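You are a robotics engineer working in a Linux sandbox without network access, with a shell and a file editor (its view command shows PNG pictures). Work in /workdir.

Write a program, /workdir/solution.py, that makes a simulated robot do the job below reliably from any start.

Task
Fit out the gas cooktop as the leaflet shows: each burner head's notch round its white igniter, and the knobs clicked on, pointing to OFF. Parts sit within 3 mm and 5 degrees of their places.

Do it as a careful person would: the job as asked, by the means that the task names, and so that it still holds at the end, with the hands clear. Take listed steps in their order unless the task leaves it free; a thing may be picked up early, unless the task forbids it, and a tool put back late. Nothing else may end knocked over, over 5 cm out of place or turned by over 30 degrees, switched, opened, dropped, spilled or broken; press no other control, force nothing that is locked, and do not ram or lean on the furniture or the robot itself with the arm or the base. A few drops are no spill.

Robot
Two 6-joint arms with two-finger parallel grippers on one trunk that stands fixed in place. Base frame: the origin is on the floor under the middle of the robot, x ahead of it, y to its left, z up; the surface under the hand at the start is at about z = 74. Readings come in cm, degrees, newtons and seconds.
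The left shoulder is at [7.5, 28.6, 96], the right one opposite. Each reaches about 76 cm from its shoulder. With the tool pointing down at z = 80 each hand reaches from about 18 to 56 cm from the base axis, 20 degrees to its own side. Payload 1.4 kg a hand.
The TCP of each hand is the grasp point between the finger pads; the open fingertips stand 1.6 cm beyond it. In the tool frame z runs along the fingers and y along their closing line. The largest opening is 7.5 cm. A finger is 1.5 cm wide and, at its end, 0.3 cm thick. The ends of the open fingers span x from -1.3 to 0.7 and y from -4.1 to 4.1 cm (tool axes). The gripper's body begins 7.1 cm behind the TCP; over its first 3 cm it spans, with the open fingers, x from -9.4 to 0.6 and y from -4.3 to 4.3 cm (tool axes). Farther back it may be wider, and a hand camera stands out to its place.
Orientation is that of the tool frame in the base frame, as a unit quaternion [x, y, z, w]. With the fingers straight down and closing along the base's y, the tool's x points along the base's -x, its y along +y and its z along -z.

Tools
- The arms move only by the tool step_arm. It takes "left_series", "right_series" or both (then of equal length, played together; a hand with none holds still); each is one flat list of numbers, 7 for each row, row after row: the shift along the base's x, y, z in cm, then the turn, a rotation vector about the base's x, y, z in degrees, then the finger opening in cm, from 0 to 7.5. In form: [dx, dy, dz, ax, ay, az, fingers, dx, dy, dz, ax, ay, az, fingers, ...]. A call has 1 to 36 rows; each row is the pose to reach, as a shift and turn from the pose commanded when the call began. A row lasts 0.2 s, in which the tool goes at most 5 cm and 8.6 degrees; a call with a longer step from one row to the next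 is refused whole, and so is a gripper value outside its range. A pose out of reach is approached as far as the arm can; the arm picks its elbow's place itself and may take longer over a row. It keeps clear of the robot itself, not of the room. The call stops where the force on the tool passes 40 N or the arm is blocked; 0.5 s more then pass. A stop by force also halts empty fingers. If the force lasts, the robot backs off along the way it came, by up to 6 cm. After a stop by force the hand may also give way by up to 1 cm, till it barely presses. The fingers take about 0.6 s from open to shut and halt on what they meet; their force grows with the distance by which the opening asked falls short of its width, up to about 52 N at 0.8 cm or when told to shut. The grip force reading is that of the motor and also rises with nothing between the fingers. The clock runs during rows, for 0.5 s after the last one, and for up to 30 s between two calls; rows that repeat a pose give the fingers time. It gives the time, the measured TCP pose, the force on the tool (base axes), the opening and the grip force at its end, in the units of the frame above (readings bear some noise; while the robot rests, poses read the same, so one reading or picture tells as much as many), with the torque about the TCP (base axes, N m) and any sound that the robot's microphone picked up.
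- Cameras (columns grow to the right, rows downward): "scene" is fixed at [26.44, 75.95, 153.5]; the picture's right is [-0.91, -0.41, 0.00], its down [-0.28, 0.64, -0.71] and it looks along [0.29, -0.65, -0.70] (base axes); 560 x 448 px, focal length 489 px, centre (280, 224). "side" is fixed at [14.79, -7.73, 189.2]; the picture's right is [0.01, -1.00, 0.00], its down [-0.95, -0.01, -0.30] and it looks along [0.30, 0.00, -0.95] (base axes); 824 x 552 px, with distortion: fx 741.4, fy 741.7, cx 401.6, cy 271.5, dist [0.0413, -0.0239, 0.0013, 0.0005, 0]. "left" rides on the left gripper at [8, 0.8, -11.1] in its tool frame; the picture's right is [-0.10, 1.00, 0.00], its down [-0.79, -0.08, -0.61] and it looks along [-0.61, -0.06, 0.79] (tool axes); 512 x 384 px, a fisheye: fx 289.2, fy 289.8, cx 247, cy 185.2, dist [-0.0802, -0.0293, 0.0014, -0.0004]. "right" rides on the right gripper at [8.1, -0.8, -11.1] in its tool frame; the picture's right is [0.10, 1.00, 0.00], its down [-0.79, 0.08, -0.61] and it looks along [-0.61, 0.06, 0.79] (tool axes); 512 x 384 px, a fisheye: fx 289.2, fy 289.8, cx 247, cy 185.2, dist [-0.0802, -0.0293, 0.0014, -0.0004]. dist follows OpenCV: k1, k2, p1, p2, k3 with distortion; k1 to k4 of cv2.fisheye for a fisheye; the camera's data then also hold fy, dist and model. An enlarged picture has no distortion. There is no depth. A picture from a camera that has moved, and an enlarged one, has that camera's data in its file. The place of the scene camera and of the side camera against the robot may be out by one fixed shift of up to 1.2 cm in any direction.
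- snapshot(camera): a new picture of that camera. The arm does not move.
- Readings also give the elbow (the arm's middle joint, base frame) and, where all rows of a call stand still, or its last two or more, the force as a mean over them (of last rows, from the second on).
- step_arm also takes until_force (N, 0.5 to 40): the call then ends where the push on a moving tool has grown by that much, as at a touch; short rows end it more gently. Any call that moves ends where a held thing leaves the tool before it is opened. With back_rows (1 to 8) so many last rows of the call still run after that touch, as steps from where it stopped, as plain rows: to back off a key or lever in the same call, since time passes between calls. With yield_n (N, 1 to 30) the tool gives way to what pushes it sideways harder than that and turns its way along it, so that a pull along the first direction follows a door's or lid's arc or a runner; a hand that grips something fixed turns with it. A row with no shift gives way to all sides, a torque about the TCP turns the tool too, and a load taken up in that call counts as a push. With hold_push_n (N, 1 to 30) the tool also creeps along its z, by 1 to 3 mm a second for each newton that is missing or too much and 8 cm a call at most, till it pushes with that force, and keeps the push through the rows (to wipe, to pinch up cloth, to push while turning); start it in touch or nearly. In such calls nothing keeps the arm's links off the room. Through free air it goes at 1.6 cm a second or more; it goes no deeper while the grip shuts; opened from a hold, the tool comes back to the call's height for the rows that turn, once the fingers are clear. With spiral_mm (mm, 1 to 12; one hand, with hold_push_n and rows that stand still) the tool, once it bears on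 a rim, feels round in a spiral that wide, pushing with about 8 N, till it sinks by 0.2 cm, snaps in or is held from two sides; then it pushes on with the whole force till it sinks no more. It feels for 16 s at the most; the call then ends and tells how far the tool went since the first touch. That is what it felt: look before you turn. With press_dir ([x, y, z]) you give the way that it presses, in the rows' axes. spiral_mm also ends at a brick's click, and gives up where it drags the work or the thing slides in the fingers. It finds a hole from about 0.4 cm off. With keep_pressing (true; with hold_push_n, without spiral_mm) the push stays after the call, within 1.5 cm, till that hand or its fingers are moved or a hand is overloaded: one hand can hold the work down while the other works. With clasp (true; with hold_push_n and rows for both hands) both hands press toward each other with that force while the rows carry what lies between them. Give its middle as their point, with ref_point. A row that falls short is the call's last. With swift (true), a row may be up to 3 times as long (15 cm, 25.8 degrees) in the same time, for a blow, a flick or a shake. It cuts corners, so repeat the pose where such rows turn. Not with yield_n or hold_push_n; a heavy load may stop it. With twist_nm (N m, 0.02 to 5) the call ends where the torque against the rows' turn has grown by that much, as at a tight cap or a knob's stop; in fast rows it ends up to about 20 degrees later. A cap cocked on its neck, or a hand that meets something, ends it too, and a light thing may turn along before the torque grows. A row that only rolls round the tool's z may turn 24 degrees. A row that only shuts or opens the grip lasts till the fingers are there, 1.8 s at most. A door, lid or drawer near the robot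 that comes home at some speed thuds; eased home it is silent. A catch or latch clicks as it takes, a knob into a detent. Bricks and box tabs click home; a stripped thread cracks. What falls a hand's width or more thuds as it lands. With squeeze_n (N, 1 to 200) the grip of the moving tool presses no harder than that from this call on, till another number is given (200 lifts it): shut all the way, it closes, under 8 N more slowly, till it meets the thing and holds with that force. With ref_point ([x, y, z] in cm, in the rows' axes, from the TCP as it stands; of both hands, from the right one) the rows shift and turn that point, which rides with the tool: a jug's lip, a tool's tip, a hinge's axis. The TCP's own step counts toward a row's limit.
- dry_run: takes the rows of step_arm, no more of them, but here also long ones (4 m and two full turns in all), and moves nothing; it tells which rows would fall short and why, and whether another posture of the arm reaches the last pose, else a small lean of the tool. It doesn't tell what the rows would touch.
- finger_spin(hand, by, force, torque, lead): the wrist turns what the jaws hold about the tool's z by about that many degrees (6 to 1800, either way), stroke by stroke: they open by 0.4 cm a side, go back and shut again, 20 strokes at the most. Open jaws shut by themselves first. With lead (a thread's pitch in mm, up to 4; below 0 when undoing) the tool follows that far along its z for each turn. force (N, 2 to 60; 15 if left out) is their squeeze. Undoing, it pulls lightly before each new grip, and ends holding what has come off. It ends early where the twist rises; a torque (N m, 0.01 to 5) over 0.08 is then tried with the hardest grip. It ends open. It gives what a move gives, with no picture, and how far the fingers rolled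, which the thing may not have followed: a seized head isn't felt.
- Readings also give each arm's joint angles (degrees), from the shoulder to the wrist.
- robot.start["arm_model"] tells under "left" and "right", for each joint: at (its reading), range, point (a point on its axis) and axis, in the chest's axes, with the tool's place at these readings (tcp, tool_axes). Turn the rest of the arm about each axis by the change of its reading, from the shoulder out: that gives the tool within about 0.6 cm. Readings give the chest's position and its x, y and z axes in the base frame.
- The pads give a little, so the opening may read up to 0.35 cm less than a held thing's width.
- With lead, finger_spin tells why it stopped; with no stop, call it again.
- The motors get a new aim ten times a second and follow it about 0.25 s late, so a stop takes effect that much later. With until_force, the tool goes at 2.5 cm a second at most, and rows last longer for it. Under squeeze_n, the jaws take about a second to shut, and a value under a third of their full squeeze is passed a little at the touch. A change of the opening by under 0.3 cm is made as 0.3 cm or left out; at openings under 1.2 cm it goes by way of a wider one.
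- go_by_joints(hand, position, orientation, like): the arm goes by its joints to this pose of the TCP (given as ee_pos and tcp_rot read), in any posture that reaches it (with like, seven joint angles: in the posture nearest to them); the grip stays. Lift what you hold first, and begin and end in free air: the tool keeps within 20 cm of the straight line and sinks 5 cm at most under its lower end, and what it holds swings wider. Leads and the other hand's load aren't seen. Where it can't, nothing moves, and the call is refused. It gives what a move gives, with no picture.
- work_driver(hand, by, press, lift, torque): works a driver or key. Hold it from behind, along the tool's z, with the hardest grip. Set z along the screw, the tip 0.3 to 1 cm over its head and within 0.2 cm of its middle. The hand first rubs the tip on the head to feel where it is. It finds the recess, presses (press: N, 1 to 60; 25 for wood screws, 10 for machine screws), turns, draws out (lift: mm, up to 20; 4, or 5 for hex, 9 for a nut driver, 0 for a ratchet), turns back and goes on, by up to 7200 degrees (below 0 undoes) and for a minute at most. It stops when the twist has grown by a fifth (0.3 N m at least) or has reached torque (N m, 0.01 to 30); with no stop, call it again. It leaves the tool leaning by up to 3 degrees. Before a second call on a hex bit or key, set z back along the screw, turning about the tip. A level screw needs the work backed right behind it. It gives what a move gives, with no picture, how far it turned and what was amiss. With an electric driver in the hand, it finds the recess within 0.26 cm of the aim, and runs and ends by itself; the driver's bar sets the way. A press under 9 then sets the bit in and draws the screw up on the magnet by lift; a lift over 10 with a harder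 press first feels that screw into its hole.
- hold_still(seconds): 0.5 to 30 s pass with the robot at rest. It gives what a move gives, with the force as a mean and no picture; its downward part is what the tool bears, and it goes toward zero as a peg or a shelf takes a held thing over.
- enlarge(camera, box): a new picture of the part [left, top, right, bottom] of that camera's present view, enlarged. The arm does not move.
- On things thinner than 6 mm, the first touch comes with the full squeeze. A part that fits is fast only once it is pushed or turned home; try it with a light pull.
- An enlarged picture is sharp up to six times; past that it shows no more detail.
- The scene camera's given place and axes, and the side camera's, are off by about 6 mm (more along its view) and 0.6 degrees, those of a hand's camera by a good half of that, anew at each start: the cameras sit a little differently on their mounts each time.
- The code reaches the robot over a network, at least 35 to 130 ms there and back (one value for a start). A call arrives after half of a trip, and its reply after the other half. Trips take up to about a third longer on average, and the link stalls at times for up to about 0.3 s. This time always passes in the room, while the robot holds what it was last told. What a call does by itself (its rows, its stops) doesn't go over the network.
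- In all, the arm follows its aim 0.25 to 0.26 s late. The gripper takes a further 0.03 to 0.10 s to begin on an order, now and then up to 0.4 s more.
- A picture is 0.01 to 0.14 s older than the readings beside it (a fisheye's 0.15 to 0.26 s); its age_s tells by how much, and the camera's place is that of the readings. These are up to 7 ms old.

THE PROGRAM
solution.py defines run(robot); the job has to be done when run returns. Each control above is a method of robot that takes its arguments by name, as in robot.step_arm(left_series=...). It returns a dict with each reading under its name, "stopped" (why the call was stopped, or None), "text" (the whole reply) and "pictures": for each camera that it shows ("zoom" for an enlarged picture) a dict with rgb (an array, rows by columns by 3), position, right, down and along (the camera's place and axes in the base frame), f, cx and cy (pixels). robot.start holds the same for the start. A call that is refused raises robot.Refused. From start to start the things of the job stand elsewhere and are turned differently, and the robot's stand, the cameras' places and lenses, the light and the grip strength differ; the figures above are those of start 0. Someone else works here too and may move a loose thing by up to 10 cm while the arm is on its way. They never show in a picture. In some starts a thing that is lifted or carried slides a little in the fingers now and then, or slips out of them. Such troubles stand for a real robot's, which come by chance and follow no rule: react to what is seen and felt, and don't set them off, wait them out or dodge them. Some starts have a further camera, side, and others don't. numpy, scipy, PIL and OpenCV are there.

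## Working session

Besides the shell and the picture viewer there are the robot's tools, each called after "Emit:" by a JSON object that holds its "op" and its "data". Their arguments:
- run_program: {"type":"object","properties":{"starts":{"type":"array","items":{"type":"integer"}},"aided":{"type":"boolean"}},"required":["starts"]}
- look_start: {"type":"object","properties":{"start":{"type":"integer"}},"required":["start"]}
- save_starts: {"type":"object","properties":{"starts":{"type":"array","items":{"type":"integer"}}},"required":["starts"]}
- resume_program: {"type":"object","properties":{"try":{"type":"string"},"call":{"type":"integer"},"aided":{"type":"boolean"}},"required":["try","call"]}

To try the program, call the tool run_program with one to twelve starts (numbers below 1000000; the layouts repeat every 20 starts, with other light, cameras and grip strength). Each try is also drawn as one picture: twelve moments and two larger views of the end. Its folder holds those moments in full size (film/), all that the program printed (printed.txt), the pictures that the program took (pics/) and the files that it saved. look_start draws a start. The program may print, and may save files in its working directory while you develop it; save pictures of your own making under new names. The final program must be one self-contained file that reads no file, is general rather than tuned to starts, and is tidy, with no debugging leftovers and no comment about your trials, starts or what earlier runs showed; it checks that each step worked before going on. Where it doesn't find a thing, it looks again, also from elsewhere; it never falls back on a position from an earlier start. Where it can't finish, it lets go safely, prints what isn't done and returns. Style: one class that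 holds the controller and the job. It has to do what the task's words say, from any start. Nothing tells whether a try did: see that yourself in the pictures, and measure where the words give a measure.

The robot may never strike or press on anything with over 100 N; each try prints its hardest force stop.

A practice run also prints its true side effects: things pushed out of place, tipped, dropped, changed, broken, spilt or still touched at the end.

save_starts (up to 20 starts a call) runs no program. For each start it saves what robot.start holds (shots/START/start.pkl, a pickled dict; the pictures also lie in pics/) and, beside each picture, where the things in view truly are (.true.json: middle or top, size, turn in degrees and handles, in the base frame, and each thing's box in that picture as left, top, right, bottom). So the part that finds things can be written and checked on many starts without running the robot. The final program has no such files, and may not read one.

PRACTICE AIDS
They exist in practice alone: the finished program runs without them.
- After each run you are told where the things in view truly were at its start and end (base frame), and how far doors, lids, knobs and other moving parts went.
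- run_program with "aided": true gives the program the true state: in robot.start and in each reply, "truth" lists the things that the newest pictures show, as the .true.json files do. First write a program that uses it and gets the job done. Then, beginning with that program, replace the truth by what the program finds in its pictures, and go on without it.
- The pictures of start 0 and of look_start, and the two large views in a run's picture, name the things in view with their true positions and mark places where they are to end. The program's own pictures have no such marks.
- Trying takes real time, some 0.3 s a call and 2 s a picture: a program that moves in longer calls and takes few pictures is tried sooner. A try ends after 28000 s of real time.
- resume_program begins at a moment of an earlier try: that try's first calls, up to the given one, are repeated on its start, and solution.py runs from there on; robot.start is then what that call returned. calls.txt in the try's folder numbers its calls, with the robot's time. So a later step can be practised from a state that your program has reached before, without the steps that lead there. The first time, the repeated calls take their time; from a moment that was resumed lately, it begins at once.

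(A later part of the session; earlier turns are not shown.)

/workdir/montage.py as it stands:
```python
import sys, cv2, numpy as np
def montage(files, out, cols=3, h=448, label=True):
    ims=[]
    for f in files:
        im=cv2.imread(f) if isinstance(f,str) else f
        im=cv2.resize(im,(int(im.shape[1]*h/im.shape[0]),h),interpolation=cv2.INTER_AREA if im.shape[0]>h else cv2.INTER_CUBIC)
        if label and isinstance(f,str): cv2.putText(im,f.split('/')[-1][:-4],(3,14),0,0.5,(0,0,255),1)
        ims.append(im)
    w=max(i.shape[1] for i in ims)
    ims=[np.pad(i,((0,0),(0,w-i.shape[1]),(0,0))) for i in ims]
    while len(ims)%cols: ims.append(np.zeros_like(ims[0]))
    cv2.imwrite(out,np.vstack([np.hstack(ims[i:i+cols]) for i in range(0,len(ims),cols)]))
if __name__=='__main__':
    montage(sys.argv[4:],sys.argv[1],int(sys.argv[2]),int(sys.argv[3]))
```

```bash
cd /workdir; ls runs; cat runs/003*/printed.txt | cut -c1-220; ls runs/003*/pics | head -30
```

```text
002_start0
003_start0
1 move t 1.6 err [ 0.23  0.11 -0.08] [-0.06 -0.22 -0.02] F [-1.1, 0.5, -0.4] q [27.3, 22.6, 0.0, 72.9, 84.2, 90.0, -2.6] None []
clock: 1.6
left_ee_pos: [35.23, 15.11, 99.92]
left_tcp_rot: [0.259, 0.966, 0.0, 0.002]
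left_contact_force: [-1.1, 0.5, -0.4]
left_wrist_torque: [0.01, -0.02, 0.0]
left_gripper_width: 7.49
left_finger_force: 0.0
left_joint angles: [27.3, 22.6, 0.0, 72.9, 84.2, 90.0, -2.6]
left_elbow: [16.79, 24.41, 120.39]
right_ee_pos: [25.62, -46.89, 97.79]
right_tcp_rot: [0.003, 1.0, -0.006, -0.001]
right_contact_force: [0.3, 0.0, 0.4]
right_wrist_torque: [0.0, -0.01, 0.01]
right_gripper_width: 7.49
right_finger_force: 0.0
right_joint angles: [-34.8, 4.4, 0.0, 100.5, 74.8, 90.6, -34.5]
right_elbow: [9.31, -32.29, 122.3]
left joints allow a turn about the tool's z of: [120.0, -120.0]
chest position: [0.01, -0.02, 96.0]
chest axes: [[1.0, 0.0, 0.0], [0.0, 1.0, 0.0], [0.0, 0.0, 1.0]]
2 move t 2.9 err [-10.83   1.95   1.13] [ 1.29  2.25 -5.28] F [-2.0, 0.5, -1.6] q [24.8, 36.1, 0.0, 53.9, 87.6, 90.1, -2.5] None []
5 move t 4.9 err [-10.99   2.02   1.02] [ 3.67  1.9  -4.52] F [0.9, -0.4, -0.6] q [25.7, 26.9, 0.0, 90.1, 31.2, 91.7, -2.1] None []
8 move t 6.4 err [-10.85   2.     1.01] [ 3.76  1.81 -4.1 ] F [-0.7, 0.0, 1.4] q [24.6, 36.1, 0.0, 92.5, 19.6, 91.5, -2.8] None []
clock: 9.5
left_ee_pos: [51.15, 10.01, 84.0]
left_tcp_rot: [0.224, 0.935, -0.04, 0.272]
left_contact_force: [-0.8, 0.6, 0.6]
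left_mean force: [-0.56, 0.27, 0.33]
left_wrist_torque: [0.06, 0.0, 0.04]
left_gripper_width: 7.49
left_finger_force: 0.0
left_joint angles: [24.6, 36.1, 0.0, 92.5, 19.6, 91.5, -2.8]
left_elbow: [22.0, 22.69, 117.3]
right_ee_pos: [25.61, -46.88, 97.79]
right_tcp_rot: [0.003, 1.0, -0.006, -0.001]
right_contact_force: [0.1, -0.3, -0.1]
right_mean force: [0.16, -0.07, 0.03]
right_wrist_torque: [-0.02, 0.01, 0.0]
right_gripper_width: 7.49
right_finger_force: 0.0
right_joint angles: [-34.8, 4.4, 0.0, 100.5, 74.8, 90.6, -34.5]
right_elbow: [9.31, -32.29, 122.3]
chest position: [0.01, -0.02, 96.0]
chest axes: [[1.0, 0.0, 0.0], [0.0, 1.0, 0.0], [0.0, 0.0, 1.0]]
12 ax0 +0.2 t 10.3 err [-10.81   1.95   1.05] [ 3.85  1.68 -4.06] F [-1.2, 0.6, 0.3] q [24.6, 36.4, 0.0, 91.9, 19.6, 91.5, -2.8] None []
13 ax0 +0.2 t 11.2 err [-10.86   1.92   1.04] [ 3.72  1.56 -4.11] F [-1.7, -0.8, -0.2] q [24.5, 36.7, 0.0, 91.6, 19.6, 91.5, -2.8] None []
14 ax0 +0.2 t 12.1 err [-10.86   1.96   1.06] [ 3.69  1.45 -4.1 ] F [-1.4, 0.4, 0.1] q [24.4, 36.9, 0.0, 91.2, 19.7, 91.4, -3.0] None []
15 ax0 +0.2 t 12.9 err [-10.77   1.91   1.14] [ 3.67  1.35 -4.09] F [-2.0, 0.8, -0.1] q [24.3, 37.3, 0.0, 90.3, 20.0, 91.4, -3.1] None []
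16 ax0 +0.2 t 13.7 err [-10.82   1.85   1.16] [ 3.67  1.35 -4.09] F [-1.6, 1.1, 0.3] q [24.3, 37.6, 0.0, 89.7, 20.2, 91.4, -3.1] None []
17 ax0 -0.2 t 14.6 err [-10.84   1.94   0.99] [ 3.85  1.68 -4.06] F [1.5, -0.1, -0.7] q [24.3, 37.5, 0.0, 90.2, 20.2, 91.4, -3.1] None []
18 ax0 -0.2 t 15.4 err [-10.98   2.02   0.78] [ 3.95  2.   -4.19] F [1.4, -0.6, -1.2] q [24.4, 37.3, 0.0, 90.9, 20.2, 91.4, -3.0] None []
19 ax0 -0.2 t 16.3 err [-11.09   2.     0.73] [ 4.   2.1 -4.3] F [1.3, -0.7, -0.5] q [24.6, 36.9, 0.0, 91.7, 19.9, 91.4, -3.0] None []
20 ax0 -0.2 t 17.1 err [-11.07   2.07   0.67] [ 4.03  2.24 -4.28] F [0.1, 0.3, -0.2] q [24.6, 36.5, 0.0, 92.5, 19.6, 91.4, -3.0] None []
21 ax0 -0.2 t 18.0 err [-11.05   2.03   0.68] [ 4.04  2.09 -4.41] F [2.1, -0.4, 0.1] q [24.7, 36.3, 0.0, 92.9, 19.3, 91.4, -3.0] None []
22 ax1 +0.2 t 18.8 err [-11.07   2.02   0.7 ] [ 4.03  2.24 -4.28] F [2.1, -0.5, -0.6] q [24.5, 36.0, 0.0, 93.2, 19.3, 91.4, -3.1] None []
23 ax1 +0.2 t 19.7 err [-11.01   1.96   0.78] [ 3.97  2.14 -4.17] F [0.8, -0.8, 0.0] q [24.3, 35.9, 0.0, 93.3, 19.3, 91.3, -3.1] None []
24 ax1 +0.2 t 20.5 err [-11.02   1.89   0.79] [ 3.97  2.14 -4.17] F [1.1, -0.9, 0.4] q [24.2, 35.8, 0.0, 93.5, 19.2, 91.3, -3.2] None []
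25 ax1 +0.2 t 21.4 err [-11.02   1.93   0.68] [ 3.99  2.24 -4.18] F [1.7, 0.2, -0.5] q [23.9, 35.8, 0.0, 93.7, 19.0, 91.1, -3.4] None []
26 ax1 +0.2 t 22.2 err [-10.96   2.     0.79] [ 4.05  2.12 -4.03] F [0.7, -0.4, -0.9] q [23.6, 35.5, 0.0, 93.9, 19.0, 91.0, -3.7] None []
27 ax1 -0.2 t 23.1 err [-10.98   1.96   0.84] [ 3.98  1.99 -4.29] F [-0.4, 0.2, -0.5] q [23.8, 35.5, 0.0, 93.8, 19.0, 91.0, -3.7] None []
28 ax1 -0.2 t 23.9 err [-11.04   1.96   0.87] [ 3.94  2.   -4.54] F [-0.8, -0.3, 0.1] q [24.1, 35.5, 0.0, 93.8, 19.0, 91.1, -3.6] None []
29 ax1 -0.2 t 24.8 err [-10.87   2.07   0.99] [ 3.89  1.75 -4.55] F [-1.5, -0.3, 0.1] q [24.1, 35.6, 0.0, 93.5, 19.0, 91.1, -3.6] None []
30 ax1 -0.2 t 25.6 err [-10.85   1.95   1.12] [ 3.77  1.51 -4.7 ] F [-1.4, 0.4, 0.1] q [24.4, 35.7, 0.0, 93.1, 19.0, 91.1, -3.5] None []
31 ax1 -0.2 t 26.4 err [-10.8    1.88   1.11] [ 3.66  1.54 -4.73] F [-1.2, 0.3, 0.0] q [24.7, 35.9, 0.0, 92.7, 19.1, 91.2, -3.3] None []
32 ax2 +0.2 t 27.3 err [-10.85   1.87   0.94] [ 3.66  1.54 -4.73] F [0.0, -0.1, 0.1] q [24.7, 35.9, 0.0, 92.7, 19.2, 91.1, -3.3] None []
33 ax2 +0.2 t 28.1 err [-10.86   1.94   0.79] [ 3.69  1.64 -4.74] F [0.0, 0.8, -0.7] q [24.7, 35.8, 0.0, 92.5, 19.7, 91.1, -3.3] None []
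34 ax2 +0.2 t 29.0 err [-10.92   1.92   0.85] [ 3.69  1.64 -4.74] F [0.5, -0.7, -0.7] q [24.7, 35.5, 0.0, 92.4, 20.0, 91.2, -3.2] None []
35 ax2 +0.2 t 29.8 err [-10.89   1.87   0.86] [ 3.82  1.76 -4.69] F [-0.4, 1.1, -0.2] q [24.7, 35.5, 0.0, 92.0, 20.6, 91.2, -3.2] None []
36 ax2 +0.2 t 30.7 err [-10.87   1.93   0.76] [ 3.69  1.64 -4.74] F [0.9, -1.2, -1.0] q [24.7, 35.3, 0.0, 92.0, 20.7, 91.2, -3.2] None []
37 ax2 -0.2 t 31.5 err [-10.82   1.92   1.01] [ 3.63  1.54 -4.63] F [0.7, -0.2, 0.1] q [24.6, 35.3, 0.0, 91.9, 20.7, 91.2, -3.2] None []
38 ax2 -0.2 t 32.4 err [-10.9    1.86   1.07] [ 3.82  1.76 -4.69] F [-0.1, -0.2, -0.2] q [24.7, 35.4, 0.0, 92.0, 20.6, 91.2, -3.2] None []
39 ax2 -0.2 t 33.2 err [-10.92   1.93   1.08] [ 3.68  1.79 -4.62] F [-0.3, -0.2, 1.0] q [24.7, 35.6, 0.0, 92.2, 20.3, 91.2, -3.2] None []
40 ax2 -0.2 t 34.1 err [-11.     1.91   1.07] [ 3.84  1.87 -4.7 ] F [-0.7, 0.1, 0.7] q [24.7, 35.7, 0.0, 92.6, 19.9, 91.2, -3.2] None []
41 ax2 -0.2 t 34.9 err [-11.01   1.94   0.94] [ 3.89  2.12 -4.69] F [-1.1, -0.1, 0.7] q [24.7, 36.0, 0.0, 92.7, 19.6, 91.2, -3.2] None []
every row is in reach
42 move t 36.5 err [-10.98   1.95   0.75] [ 3.13  1.53 -5.02] F [1.2, -0.3, 1.0] q [26.2, 18.1, 0.0, 97.0, 37.5, 91.6, -1.8] None []
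clock: 37.6
left_ee_pos: [45.04, 25.06, 90.08]
left_tcp_rot: [0.002, 1.0, 0.004, 0.003]
left_contact_force: [-1.5, -0.9, -0.8]
left_wrist_torque: [-0.04, 0.0, -0.01]
left_gripper_width: 7.49
left_finger_force: 0.0
left_joint angles: [6.7, 38.6, 0.0, 70.8, 70.3, 90.4, 6.4]
left_elbow: [24.4, 27.91, 116.61]
right_ee_pos: [25.62, -46.87, 97.79]
right_tcp_rot: [0.003, 1.0, -0.006, -0.001]
right_contact_force: [-0.9, -0.2, -0.2]
right_wrist_torque: [-0.01, 0.01, 0.03]
right_gripper_width: 7.49
right_finger_force: 0.0
right_joint angles: [-34.8, 4.4, 0.0, 100.5, 74.8, 90.6, -34.5]
right_elbow: [9.31, -32.29, 122.3]
chest position: [0.01, -0.02, 96.0]
chest axes: [[1.0, 0.0, 0.0], [0.0, 1.0, 0.0], [0.0, 0.0, 1.0]]
000_left.json
000_left.png
000_right.json
000_right.png
000_scene.json
000_scene.png
000_side.json
000_side.png
003_zoom.json
003_zoom.png
004_zoom.json
004_zoom.png
006_zoom.json
006_zoom.png
007_zoom.json
007_zoom.png
010_zoom.json
010_zoom.png
011_zoom.json
011_zoom.png
012_zoom.json
012_zoom.png
```

```bash
cd /workdir/runs/003_start0/pics; python3 ../../../montage.py /workdir/tmp/m1.png 3 512 003_zoom.png 004_zoom.png 006_zoom.png 007_zoom.png 011_zoom.png 012_zoom.png; cat 003_zoom.json; echo; cat 004_zoom.json; echo; cat 011_zoom.json
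```

```text
{"position": [34.0, 18.52, 109.86], "right": [0.5429, 0.8398, 0.0068], "down": [0.6405, -0.4192, 0.6435], "along": [0.5432, -0.345, -0.7654], "f": 119.4, "cx": 255.8, "cy": 255.8, "age_s": 0.183}
{"position": [34.0, 18.52, 109.86], "right": [0.5429, 0.8398, 0.0068], "down": [0.6404, -0.4192, 0.6436], "along": [0.5432, -0.3451, -0.7653], "f": 468.1, "cx": 248.4, "cy": 310.6, "age_s": 0.199}
{"position": [40.04, 16.08, 89.24], "right": [0.5119, 0.8533, 0.0991], "down": [0.2589, -0.2633, 0.9294], "along": [0.8191, -0.4501, -0.3557], "f": 468.1, "cx": 248.4, "cy": 310.6, "age_s": 0.205}
```

View /workdir/tmp/m1.png

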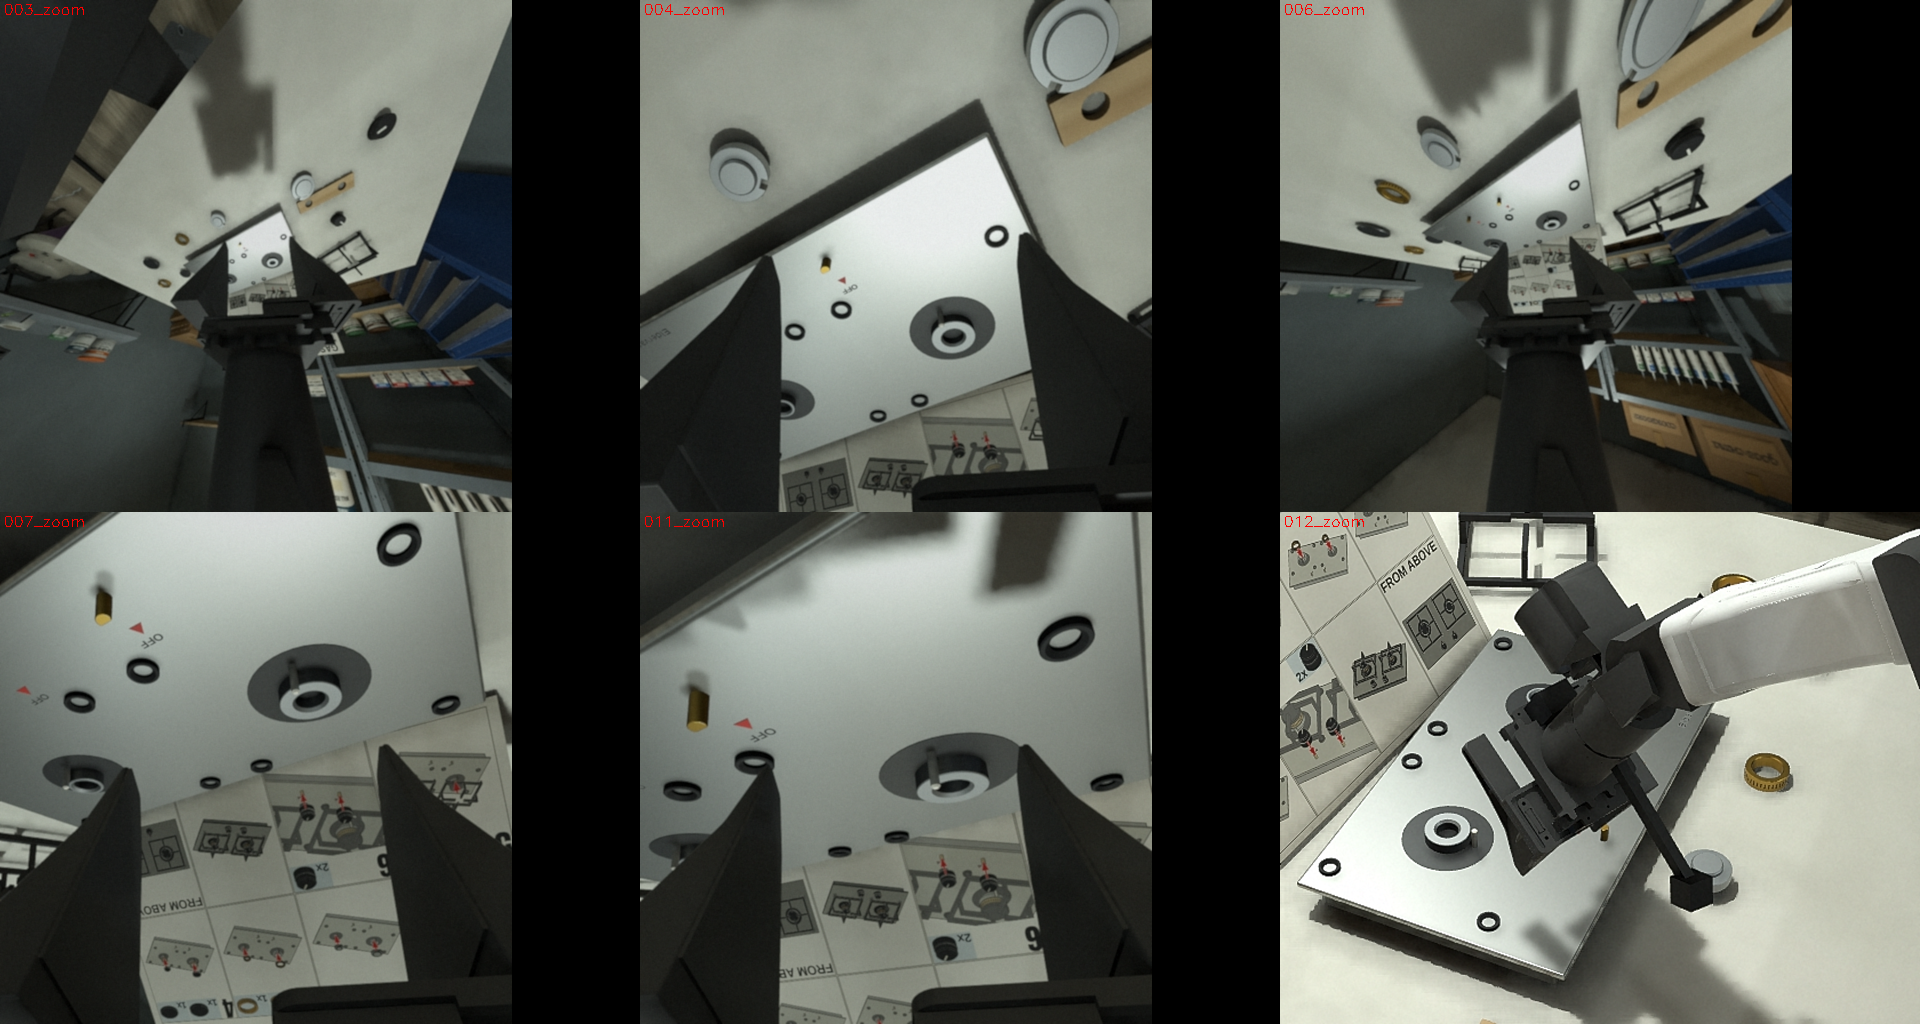

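```bash
cd /workdir; cat > dev/kin.py <<'EOF'
import numpy as np, pickle
from scipy.spatial.transform import Rotation as Rot
def unit(v): return v/np.linalg.norm(v)
def rot(v): return Rot.from_rotvec(v).as_matrix()
def fk_full(m,q):
    R=np.eye(3); t=np.zeros(3); pts=[];axs=[]
    for i in range(7):
        a=np.array(m['axis'][i]); p=np.array(m['point'][i])
        pts.append(R@p+t); axs.append(R@a)
        if np.linalg.norm(a)==0: continue
        Ri=rot(unit(a)*np.radians(q[i]-m['at'][i]))
        t=R@(p-Ri@p)+t; R=R@Ri
    return R@np.array(m['tcp'])+t, R@np.array(m['tool_axes']).T, np.array(pts), np.array(axs)
if __name__=='__main__':
    np.set_printoptions(precision=3,suppress=True)
    for i in (0,5,11):
        s=pickle.load(open(f'shots/{i}/start.pkl','rb'))
        for h in ('left','right'):
            m=s['arm_model'][h]
            p,R,pts,axs=fk_full(m,[0,0,0,90,0,90,0])
            print(i,h,p,R.ravel(),'\n',pts.ravel(),'\n',axs.ravel())
    st,log=pickle.load(open('runs/003_start0/log.pkl','rb'))
    for e in log[:9]:
        s=e['state']; p,R,_,_=fk_full(st['arm_model']['left'],s['left_joint angles'])
        print(p+[0,0,96]-s['left_ee_pos'],Rot.from_matrix(R@Rot.from_quat(s['left_tcp_rot']).as_matrix().T).as_rotvec(degrees=True))
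EOF
python3 dev/kin.py
```

```text
0 left [56.535 30.001 28.   ] [-0. -0.  1. -0.  1. -0. -1. -0. -0.] 
 [ 6.    30.    -4.09   7.996 29.995  0.     7.996 29.995  0.     8.003
 29.996 26.405 32.501 29.995 32.4   39.899 29.992 36.35  43.431 30.001
 32.399] 
 [ 0.  0. -1.  0.  1.  0.  0.  0.  0.  0.  1. -0.  0.  1. -0.  0. -0.  1.
 -1.  0.  0.]
0 right [ 56.532 -30.     28.006] [-0.  0.  1.  0.  1. -0. -1.  0.  0.] 
 [  6.    -30.     -4.09    7.997 -30.002   0.      7.997 -30.002   0.
   8.    -29.997  26.399  32.496 -29.994  32.398  39.899 -29.998  36.352
  43.427 -29.999  32.402] 
 [ 0.  0.  1. -0.  1.  0.  0.  0.  0. -0.  1.  0. -0.  1.  0. -0.  0. -1.
  1. -0.  0.]
5 left [56.537 30.003 28.007] [ 0.  0.  1.  0.  1. -0. -1.  0.  0.] 
 [ 6.    30.    -4.09   7.999 29.995 -0.     7.999 29.995 -0.     8.002
 29.996 26.396 32.502 29.999 32.406 39.909 30.005 36.356 43.432 30.003
 32.403] 
 [ 0.  0. -1. -0.  1.  0.  0.  0.  0. -0.  1. -0. -0.  1. -0. -0. -0.  1.
 -1.  0. -0.]
5 right [ 56.531 -30.002  28.002] [-0.  0.  1. -0.  1. -0. -1. -0. -0.] 
 [  6.    -30.     -4.09    7.999 -29.999  -0.      7.999 -29.999  -0.
   8.    -29.996  26.396  32.501 -29.996  32.398  39.899 -30.002  36.345
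  43.431 -30.005  32.402] 
 [ 0.  0.  1.  0.  1.  0.  0.  0.  0.  0.  1. -0.  0.  1. -0. -0.  0. -1.
  1. -0. -0.]
11 left [56.532 29.998 27.997] [-0.  0.  1.  0.  1. -0. -1.  0. -0.] 
 [ 6.    30.    -4.09   8.002 29.995  0.     8.002 29.995  0.     8.001
 29.999 26.4   32.501 29.998 32.399 39.901 29.998 36.347 43.431 29.997
 32.406] 
 [ 0.  0. -1.  0.  1.  0.  0.  0.  0.  0.  1. -0.  0.  1. -0.  0. -0.  1.
 -1.  0.  0.]
11 right [ 56.526 -30.     27.991] [ 0. -0.  1.  0.  1.  0. -1.  0.  0.] 
 [  6.    -30.     -4.09    8.004 -29.998   0.      8.004 -29.998   0.
   8.004 -29.996  26.402  32.503 -30.     32.397  39.899 -30.003  36.34
  43.433 -30.005  32.392] 
 [ 0.  0.  1.  0.  1.  0.  0.  0.  0.  0.  1.  0.  0.  1. -0.  0. -0. -1.
  1.  0.  0.]
[0.045 0.007 0.017] [-0.074 -0.042  0.118]
[ 0.029  0.031 -0.001] [-0.01   0.039 -0.004]
[ 0.029  0.031 -0.001] [-0.01   0.039 -0.004]
[ 0.029  0.031 -0.001] [-0.01   0.039 -0.004]
[0.003 0.007 0.012] [-0.     0.013  0.004]
[0.003 0.007 0.012] [-0.     0.013  0.004]
[0.003 0.007 0.012] [-0.     0.013  0.004]
[ 0.009  0.041 -0.01 ] [ 0.088  0.06  -0.01 ]
[ 0.009  0.041 -0.01 ] [ 0.088  0.06  -0.01 ]
```

```bash
cd /workdir; cat > dev/base1.py <<'EOF'
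import numpy as np, cv2, pickle, time
from scipy.spatial.transform import Rotation as Rot
np.set_printoptions(precision=2,suppress=True)
SIDE={'left':1,'right':-1}
def tool_rot(az, tilt):
    a,t=np.radians([az,tilt])
    x=np.array([-np.cos(t)*np.cos(a),-np.cos(t)*np.sin(a),-np.sin(t)])
    z=np.array([np.sin(t)*np.cos(a),np.sin(t)*np.sin(a),-np.cos(t)])
    return np.column_stack([x,np.cross(z,x),z])
def ik(h,p,R):
    W=p-R@[4.4,0,16.63]-[6,30*SIDE[h],96]
    az=np.arctan2(W[1],W[0]); er=np.array([np.cos(az),np.sin(az),0]); et=np.array([-np.sin(az),np.cos(az),0])
    z=R[:,2]; side=np.arcsin(z@et); pitch=np.arctan2(-z[2],z@er)
    r=W@er-2-7.4*np.cos(pitch); u=W[2]+7.4*np.sin(pitch)
    c=(r*r+u*u-26.4**2-25.224**2)/(2*26.4*25.224)
    if abs(c)>1: return None
    b=np.arccos(c); q3=np.degrees(b)+13.76
    q2=np.degrees(np.arctan2(r,u)-np.arctan2(25.224*np.sin(b),26.4+25.224*np.cos(b)))
    q4=np.degrees(pitch)-(q2+q3-90)
    x0=-np.sin(pitch)*er-np.array([0,0,np.cos(pitch)])
    roll=np.degrees(np.arctan2(np.cross(x0,R[:,0])@z,x0@R[:,0]))
    return np.array([np.degrees(az),q2,q3,q4,np.degrees(side),roll])
def ok(h,p,R,m=3):
    q=ik(h,np.array(p,float),R)
    return q is not None and -88+m<q[1]<118-m and 13.76+12<q[2]<175-m and abs(q[3])<88-m and abs(q[4])<88-m and abs(q[5])<118-m
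def raw_px(c,P):
    d=np.array(P,float)-c['position']; x,y,z=d@c['right'],d@c['down'],d@c['along']
    x,y=x/z,y/z; r=np.hypot(x,y)
    if c.get('model')=='fisheye':
        t=np.arctan(r); k=c['dist']; s=t*(1+k[0]*t**2+k[1]*t**4+k[2]*t**6+k[3]*t**8)/max(r,1e-9)
    elif 'dist' in c:
        k=c['dist']; s=1+k[0]*r*r+k[1]*r**4
    else: s=1
    return np.array([c['cx']+c['f']*x*s,c['cy']+c.get('fy',c['f'])*y*s])
class Ctl:
    def __init__(s,robot):
        s.r=robot; s.last=robot.start; s.log=[]; s.n=0
        s.cmd={h:s.pose(h) for h in('left','right')}
        s.grip={h:7.5 for h in('left','right')}
        s.cams=robot.start['pictures']
        s.mount={}
        for h in SIDE:
            p,R=s.pose(h); c=s.cams[h]
            s.mount[h]=(R.T@(c['position']-p),R.T@np.column_stack([c['right'],c['down'],c['along']]))
    def cam(s,name):
        c=dict(s.cams[name])
        if name in SIDE:
            p,R=s.pose(name); t,M=s.mount[name]; A=R@M
            c.update(position=p+R@t,right=A[:,0],down=A[:,1],along=A[:,2])
        return c
    def pose(s,h):
        return np.array(s.last[h+'_ee_pos']),Rot.from_quat(s.last[h+'_tcp_rot']).as_matrix()
    def rec(s,tag,r,**kw):
        s.n+=1
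        s.log.append(dict(n=s.n,tag=tag,reply=r,cmd={h:(p.copy(),R.copy()) for h,(p,R) in s.cmd.items()},state={k:v for k,v in s.last.items() if k not in('pictures','text')},**kw))
    def move(s,h,p=None,R=None,grip=None,v=3.0,w=6.0,hold=0,tag='move',**kw):
        p0,R0=s.cmd[h]
        p=p0 if p is None else np.array(p,float); R=R0 if R is None else R
        if not ok(h,p,R): print('NOT OK',tag,p,ik(h,p,R)); return None
        if grip is not None: s.grip[h]=grip
        d=p-p0; a=Rot.from_matrix(R@R0.T).as_rotvec(degrees=True)
        n=int(max(1,np.ceil(np.linalg.norm(d)/v),np.ceil(np.linalg.norm(a)/w)))
        rows=[]
        for k in list(range(1,n+1))+[n]*hold: rows+=list(d*k/n)+list(a*k/n)+[s.grip[h]]
        r=s.r.step_arm(**{h+'_series':[float(x) for x in rows]},**kw)
        s.last=r; s.cmd[h]=(p,R); s.rec(tag,r,hand=h)
        q,Q=s.pose(h)
        extra=[l for l in r['text'].split('\n') if not l.startswith(('left_','right_','chest','clock')) and 'joints allow' not in l]
        print(s.n,tag,'t',r['clock'],'p',q,'err',q-p,Rot.from_matrix(Q@R.T).as_rotvec(degrees=True),'F',r[h+'_contact_force'],'w',r[h+'_gripper_width'],r[h+'_finger_force'],r['stopped'] or '',extra or '')
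        return r
    def zoom(s,cam,box,tag='zoom',**kw):
        r=s.r.enlarge(camera=cam,box=[float(b) for b in box]); s.rec(tag,r,cam=cam,box=box,**kw); return r['pictures']['zoom']
    def look(s,cam,P,rad,tag='look',**kw):
        c=s.cam(cam); u=raw_px(c,P); H,W=c['rgb'].shape[:2]
        r=max(rad*c['f']/np.linalg.norm(np.array(P)-c['position']),(H if cam not in SIDE else W)/12)
        box=[max(0,u[0]-r),max(0,u[1]-r),min(W,u[0]+r),min(H,u[1]+r)]
        if box[2]-box[0]<20 or box[3]-box[1]<20: return None
        return s.zoom(cam,box,tag,P=P,**kw)
    def snap(s,cam,tag='snap'):
        r=s.r.snapshot(camera=cam); s.rec(tag,r,cam=cam); return r['pictures'][cam]
    def save(s):
        pickle.dump((s.r.start,s.log),open('log.pkl','wb'))
def radial(h,p): return np.degrees(np.arctan2(p[1]-30*SIDE[h],p[0]-6))
EOF
cat > dev/e2.py <<'EOF'
def run(robot):
    c=Ctl(robot)
    T=robot.start['truth']
    for h in SIDE:
        c.move(h,[14,58*SIDE[h],97],tool_rot(70*SIDE[h],0))
    for cam in ('scene','side'):
        c.snap(cam)
        for t in T:
            c.look(cam,t['centre'],t['size'][0]*0.75+1,'part',thing=t)
        for x in (52,63):
            for y in (-16,-3,10):
                c.look(cam,[x,y,77],8,'top')
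        c.look(cam,[58,-3,77],24,'topall')
    if abs(T[0]['centre'][0]-45.7)<0.1:
      for h in SIDE:
        c.move(h,[30,30*SIDE[h],95],tool_rot(0,0))
        for g in (7.5,5.5,3.5,1.5,0):
            c.move(h,grip=g,hold=3)
            c.zoom(h,[130,70,380,320],'finger')
        c.move(h,grip=7.5,hold=3)
        for t in T:
            P=np.array(t['centre'])
            if 'grate' in t['name'] or (h=='left')!=('head' in t['name'] or 'knob' in t['name']): continue
            for tilt,daz,off in ((15,0,[1,0,7]),(35,25,[-1,0,7]),(45,-20,[-3.5,0,6])):
                R=tool_rot(radial(h,P)+daz,tilt); p=P-R@off
                if c.move(h,p,R):
                    c.look(h,P,t['size'][0]/2+1.6,'hpart',thing=t)
            c.move(h,c.cmd[h][0]+[0,0,6])
        for P in ([63,7,77],[63,-12,77],[51,-2,77]):
            P=np.array(P,float)
            for tilt,daz,off in ((30,0,[3,0,20]),(35,15,[1,0,12]),(42,-15,[-2,0,9])):
                R=tool_rot(radial(h,P)+daz,tilt); p=P-R@off
                if c.move(h,p,R):
                    c.look(h,P,6,'htop'); c.look(h,P,16,'htopw')
        P=np.array([t['centre'] for t in T if 'grate' in t['name'] and t['centre'][1]*SIDE[h]>0][0])
        for tilt,daz,off in ((35,0,[1,0,24]),(42,10,[-2,0,16])):
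            R=tool_rot(radial(h,P)+daz,tilt); p=P-R@off
            if c.move(h,p,R): c.look(h,P,12,'hgrate')
        c.move(h,[30,40*SIDE[h],95],tool_rot(20*SIDE[h],0))
    c.save()
EOF
cat dev/base1.py dev/e2.py > solution.py; python3 -c "
import sys; sys.path.insert(0,'dev')
from base1 import *
st,log=pickle.load(open('runs/003_start0/log.pkl','rb'))
for e in log[:9:2]:
    s=e['state']
    for h in SIDE: print(ik(h,np.array(s[h+'_ee_pos']),Rot.from_quat(s[h+'_tcp_rot']).as_matrix()),s[h+'_joint angles'])
"
```

```text
[-27.37  22.58  72.99  84.2    0.05   2.64] [27.3, 22.6, 0.0, 72.9, 84.2, 90.0, -2.6]
[-34.8    4.42 100.5   74.78  -0.63 -34.46] [-34.8, 4.4, 0.0, 100.5, 74.8, 90.6, -34.5]
[-24.86  36.02  54.04  87.51   0.13   2.43] [24.8, 36.1, 0.0, 53.9, 87.6, 90.1, -2.5]
[-34.8    4.42 100.5   74.78  -0.63 -34.46] [-34.8, 4.4, 0.0, 100.5, 74.8, 90.6, -34.5]
[-25.71  26.91  90.13  31.16   1.71   2.1 ] [25.7, 26.9, 0.0, 90.1, 31.2, 91.7, -2.1]
[-34.78   4.41 100.51  74.78  -0.63 -34.44] [-34.8, 4.4, 0.0, 100.5, 74.8, 90.6, -34.5]
[-25.71  26.91  90.13  31.16   1.71   2.1 ] [25.7, 26.9, 0.0, 90.1, 31.2, 91.7, -2.1]
[-34.78   4.41 100.51  74.78  -0.63 -34.44] [-34.8, 4.4, 0.0, 100.5, 74.8, 90.6, -34.5]
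[-24.63  36.06  92.59  19.47   1.48   2.73] [24.6, 36.1, 0.0, 92.5, 19.6, 91.5, -2.8]
[-34.81   4.4  100.52  74.78  -0.63 -34.47] [-34.8, 4.4, 0.0, 100.5, 74.8, 90.6, -34.5]
```

Emit:
{"op": "run_program", "data": {"starts": [0,11,7], "aided": true}}

```text
start 0: the program ran to its end; ended at 150 s after 166 calls; force stops 0; side effects: none; picture: runs/004_start0/film.png
truly, at the start (base frame, cm): large burner head middle [45.7, 24.8, 75.2], turned 43.0 degrees; large flame ring middle [52.1, -43.1, 74.7], turned -129.0 degrees; large burner cap middle [41.5, -35.1, 74.7], turned 114.0 degrees; burner grate middle [78.0, 32.6, 76.9], turned 19.0 degrees; small burner head middle [41.3, 0.5, 75.2], turned 128.0 degrees; small flame ring middle [40.3, -15.1, 74.7], turned 81.0 degrees; small burner cap middle [52.4, -28.5, 74.7], turned 87.0 degrees; burner grate middle [76.7, -40.6, 76.9], turned 22.0 degrees; control knob middle [59.7, 31.7, 75.2], turned -60.0 degrees; control knob middle [43.2, 41.5, 75.2], turned -172.0 degrees
truly, at the end (base frame, cm): large burner head middle [45.7, 24.8, 75.2], turned 43.0 degrees; large flame ring middle [52.1, -43.1, 74.7], turned -129.0 degrees; large burner cap middle [41.5, -35.1, 74.7], turned 114.0 degrees; burner grate middle [78.0, 32.6, 76.9], turned 19.0 degrees; small burner head middle [41.3, 0.5, 75.2], turned 128.0 degrees; small flame ring middle [31.2, -17.2, 74.7], turned 78.0 degrees; small burner cap middle [52.4, -28.5, 74.7], turned 87.0 degrees; burner grate middle [76.7, -40.6, 76.9], turned 22.0 degrees; control knob middle [59.7, 31.7, 75.2], turned -60.0 degrees; control knob middle [43.2, 41.5, 75.2], turned -172.0 degrees
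0.29 -0.18 -0.3 ] F [-0.6, 0.0, -0.3] w 7.49 0.1  
124 move t 107.8 p [ 36.76 -36.33  79.78] err [-0.11  0.17 -0.08] [-0.16  0.67 -0.21] F [0.5, -0.8, -0.3] w 7.49 0.0  
126 move t 110.4 p [ 35.42 -31.96  76.43] err [-0.16 -0.03 -0.04] [0.11 0.19 0.53] F [1.1, -0.4, 0.8] w 7.49 0.0  
128 move t 111.6 p [ 35.33 -32.07  82.37] err [-0.25 -0.14 -0.1 ] [ 0.17 -0.36  0.35] F [0.4, 0.5, -1.3] w 7.49 0.1  
129 move t 114.2 p [ 39.7  -15.4   81.63] err [ 0.18  0.04 -0.09] [ 0.1  -0.11 -0.2 ] F [-0.8, -1.0, 0.3] w 7.49 0.1  
131 move t 116.2 p [ 36.93 -18.83  79.78] err [-0.17 -0.11 -0.08] [-0.2   0.26 -0.38] F [1.0, 0.9, -0.6] w 7.49 0.1  
133 move t 118.6 p [ 33.66 -15.62  76.53] err [ 0.07 -0.11  0.06] [0.03 0.08 0.63] F [0.0, -0.1, 1.2] w 7.49 0.1  
135 move t 119.8 p [ 33.65 -15.53  82.5 ] err [ 0.06 -0.02  0.03] [0.14 0.08 0.67] F [0.3, 0.4, -0.1] w 7.49 0.1  
136 move t 122.0 p [ 51.55 -28.74  81.64] err [-0.   -0.21 -0.08] [-0.09 -0.29 -0.25] F [-2.1, -0.5, -0.4] w 7.49 0.1  
138 move t 124.1 p [ 48.06 -30.8   79.74] err [-0.03 -0.12 -0.12] [ 0.1   0.35 -0.13] F [1.4, -0.4, -0.1] w 7.49 0.1  
140 move t 126.5 p [ 46.12 -26.41  76.5 ] err [ 0.1  -0.    0.03] [0.06 0.22 0.34] F [-1.0, 0.4, 0.3] w 7.49 0.1  
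142 move t 127.7 p [ 46.12 -26.48  82.56] err [ 0.1  -0.07  0.09] [0.09 0.11 0.24] F [0.0, 0.4, -1.3] w 7.49 0.0  
NOT OK move [56.79  2.97 95.82] None
NOT OK move [58.94  2.49 87.4 ] None
143 move t 130.5 p [56.15  4.53 82.64] err [ 0.29 -0.15  0.29] [ 0.   -0.48 -0.15] F [-2.1, -1.9, -0.2] w 7.49 0.0  
146 move t 133.1 p [ 55.95 -14.16  95.64] err [ 0.01  0.07 -0.18] [-0.16  0.08 -0.53] F [1.6, -0.1, -0.8] w 7.49 0.1  
149 move t 134.6 p [ 58.   -15.25  87.47] err [0.11 0.01 0.07] [-0.22 -0.35 -0.23] F [-0.4, -0.5, 1.4] w 7.49 0.0  
152 move t 137.0 p [ 55.39 -12.24  82.53] err [-0.11  0.09  0.18] [0.19 0.06 0.49] F [-1.9, -1.0, 0.5] w 7.49 0.1  
155 move t 139.3 p [44.77 -5.74 95.51] err [ 0.05  0.17 -0.31] [-0.06 -0.26 -0.44] F [1.0, 1.5, 0.4] w 7.49 0.0  
158 move t 140.8 p [46.83 -6.53 87.64] err [-0.03 -0.1   0.24] [-0.07  0.11 -0.2 ] F [0.4, -0.5, 0.5] w 7.49 0.1  
161 move t 143.0 p [43.78 -4.12 82.38] err [-0.04  0.06  0.03] [-0.16  0.27  0.43] F [0.5, 0.1, 0.8] w 7.49 0.1  
NOT OK move [ 63.9  -38.68  97.13] None
164 move t 146.9 p [ 64.43 -41.03  87.41] err [-0.08 -0.12 -0.04] [ 0.02 -0.45 -0.24] F [-2.7, 1.0, 0.3] w 7.49 0.0  
166 move t 150.1 p [ 30.29 -39.86  94.91] err [ 0.29  0.14 -0.09] [ 0.26 -0.51  0.3 ] F [1.0, -1.3, 0.0] w 7.49 0.0

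start 11: the program ran to its end; ended at 10 s after 38 calls; force stops 0; side effects: none; picture: runs/004_start11/film.png
truly, at the start (base frame, cm): large burner head middle [36.0, 10.0, 75.2], turned -132.0 degrees; large flame ring middle [31.5, -24.9, 74.7], turned -172.0 degrees; large burner cap middle [45.4, -47.9, 74.7], turned -161.0 degrees; burner grate middle [74.4, 33.7, 76.9], turned -51.0 degrees; small burner head middle [50.5, 24.4, 75.2], turned 149.0 degrees; small flame ring middle [31.5, -13.1, 74.7], turned 18.0 degrees; small burner cap middle [52.5, -26.3, 74.7], turned 177.0 degrees; burner grate middle [75.4, -36.5, 76.9], turned -140.0 degrees; control knob middle [35.7, 23.4, 75.2], turned -140.0 degrees; control knob middle [53.5, 40.5, 75.2], turned 40.0 degrees
truly, at the end (base frame, cm): large burner head middle [36.0, 10.0, 75.2], turned -132.0 degrees; large flame ring middle [31.5, -24.9, 74.7], turned -172.0 degrees; large burner cap middle [45.4, -47.9, 74.7], turned -161.0 degrees; burner grate middle [74.4, 33.7, 76.9], turned -51.0 degrees; small burner head middle [50.5, 24.4, 75.2], turned 149.0 degrees; small flame ring middle [31.5, -13.1, 74.7], turned 18.0 degrees; small burner cap middle [52.5, -26.3, 74.7], turned 177.0 degrees; burner grate middle [75.4, -36.5, 76.9], turned -140.0 degrees; control knob middle [35.7, 23.4, 75.2], turned -140.0 degrees; control knob middle [53.5, 40.5, 75.2], turned 40.0 degrees
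1 move t 3.0 p [13.9  57.89 96.96] err [-0.1  -0.11 -0.04] [ 0.03  0.16 -0.52] F [-0.9, -2.3, -1.3] w 7.5 0.2  
2 move t 6.6 p [ 13.83 -58.18  96.95] err [-0.17 -0.18 -0.05] [-0.03  0.16  0.36] F [-0.7, 1.4, -0.7] w 7.5 0.0

start 7: the program ran to its end; ended at 10 s after 38 calls; force stops 0; side effects: none; picture: runs/004_start7/film.png
truly, at the start (base frame, cm): large burner head middle [35.4, -6.1, 75.2], turned 100.0 degrees; large flame ring middle [37.8, -15.7, 74.7], turned -8.0 degrees; large burner cap middle [42.7, -43.0, 74.7], turned -144.0 degrees; burner grate middle [69.6, 34.9, 76.9], turned 74.0 degrees; small burner head middle [28.9, 18.9, 75.2], turned -125.0 degrees; small flame ring middle [34.5, -27.8, 74.7], turned -70.0 degrees; small burner cap middle [51.2, -29.8, 74.7], turned 53.0 degrees; burner grate middle [69.3, -37.3, 76.9], turned 143.0 degrees; control knob middle [51.4, 22.9, 75.2], turned -160.0 degrees; control knob middle [46.3, 38.4, 75.2], turned 71.0 degrees
truly, at the end (base frame, cm): large burner head middle [35.4, -6.1, 75.2], turned 100.0 degrees; large flame ring middle [37.8, -15.7, 74.7], turned -8.0 degrees; large burner cap middle [42.7, -43.0, 74.7], turned -144.0 degrees; burner grate middle [69.6, 34.9, 76.9], turned 74.0 degrees; small burner head middle [28.9, 18.9, 75.2], turned -125.0 degrees; small flame ring middle [34.5, -27.8, 74.7], turned -70.0 degrees; small burner cap middle [51.2, -29.8, 74.7], turned 53.0 degrees; burner grate middle [69.3, -37.3, 76.9], turned 143.0 degrees; control knob middle [51.4, 22.9, 75.2], turned -160.0 degrees; control knob middle [46.3, 38.4, 75.2], turned 71.0 degrees
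1 move t 4.0 p [14.11 57.95 97.11] err [ 0.11 -0.05  0.11] [ 0.07 -0.09  0.05] F [0.0, -1.2, -0.9] w 7.51 0.1  
2 move t 7.6 p [ 14.07 -57.96  97.2 ] err [0.07 0.04 0.2 ] [-0.06  0.32  0.36] F [-0.8, 1.3, -0.7] w 7.51 0.1
```

```bash
cd /workdir; ls runs; cat runs/004*/printed.txt | cut -c1-200 | grep -v "w 7.* $" | head -30
```

```text
002_start0
003_start0
004_start0
004_start11
004_start7
42 move t 19.3 p [29.89 29.85 95.18] err [-0.11 -0.15  0.18] [-0.23 -0.11 -0.34] F [0.0, 0.2, 0.3] w 5.51 0.1  
44 move t 21.1 p [29.89 29.86 95.18] err [-0.11 -0.14  0.18] [-0.23 -0.11 -0.23] F [0.7, 0.1, 0.0] w 3.51 0.0  
46 move t 22.9 p [29.9  29.87 95.18] err [-0.1  -0.13  0.18] [-0.23 -0.11 -0.23] F [0.1, -0.5, 0.2] w 1.51 0.0  
48 move t 24.7 p [29.9  29.88 95.18] err [-0.1  -0.12  0.18] [-0.23 -0.11 -0.23] F [-0.4, -0.4, -1.2] w 0.0 39.9  
NOT OK move [57.04 -7.61 95.82] None
NOT OK move [57.35 -9.79 87.4 ] None
NOT OK move [65.06 32.13 97.13] None
106 move t 87.5 p [ 30.18 -29.98  95.09] err [0.18 0.02 0.09] [ 0.34 -0.11  0.23] F [-0.9, 0.0, -0.3] w 5.51 0.1  
108 move t 89.3 p [ 30.24 -29.98  95.08] err [0.24 0.02 0.08] [ 0.34 -0.11  0.23] F [-0.1, -0.2, 0.4] w 3.51 0.0  
110 move t 91.3 p [ 30.2  -29.94  95.06] err [0.2  0.06 0.06] [ 0.11 -0.11  0.34] F [-0.2, -0.1, 1.1] w 1.51 0.0  
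112 move t 93.1 p [ 30.23 -29.99  95.04] err [0.23 0.01 0.04] [0.11 0.   0.23] F [-1.2, 0.5, -1.0] w 0.0 40.2  
NOT OK move [56.79  2.97 95.82] None
NOT OK move [58.94  2.49 87.4 ] None
NOT OK move [ 63.9  -38.68  97.13] None
```

```bash
cd /workdir; cat > dev/lg.py <<'EOF'
import pickle, numpy as np, cv2, sys
sys.path.insert(0,'/workdir'); from montage import montage
def load(run): return pickle.load(open(f'/workdir/runs/{run}/log.pkl','rb'))
def pic(e): return list(e['reply']['pictures'].values())[0]
def lab(e,im=None):
    im=(pic(e)['rgb'][...,::-1] if im is None else im).copy(); cv2.putText(im,f"{e['n']} {e['tag']}",(3,18),0,0.6,(0,0,255),2); return im
EOF
python3 -c "
import sys; sys.path.insert(0,'dev')
from lg import *
st,log=load('004_start0')
prev=None
for e in log:
    for t in e['reply'].get('truth',[]):
        if t['name']=='small flame ring' and t['centre']!=prev: print(e['n'],e['tag'],t['centre'],e['state']['right_ee_pos']); prev=t['centre']
hp=[lab(e) for e in log if e['tag']=='hpart']
print(len(hp))
montage(hp[:12],'tmp/m1.png',4,400); montage(hp[12:],'tmp/m2.png',4,400)
montage([lab(e) for e in log if e['tag'] in('finger','hgrate')],'tmp/m3.png',5,330)
"
```

```text
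1 move [40.3, -15.1, 74.7] [25.62, -46.88, 97.79]
131 move [31.2, -17.2, 74.7] [36.93, -18.83, 79.78]
24
```

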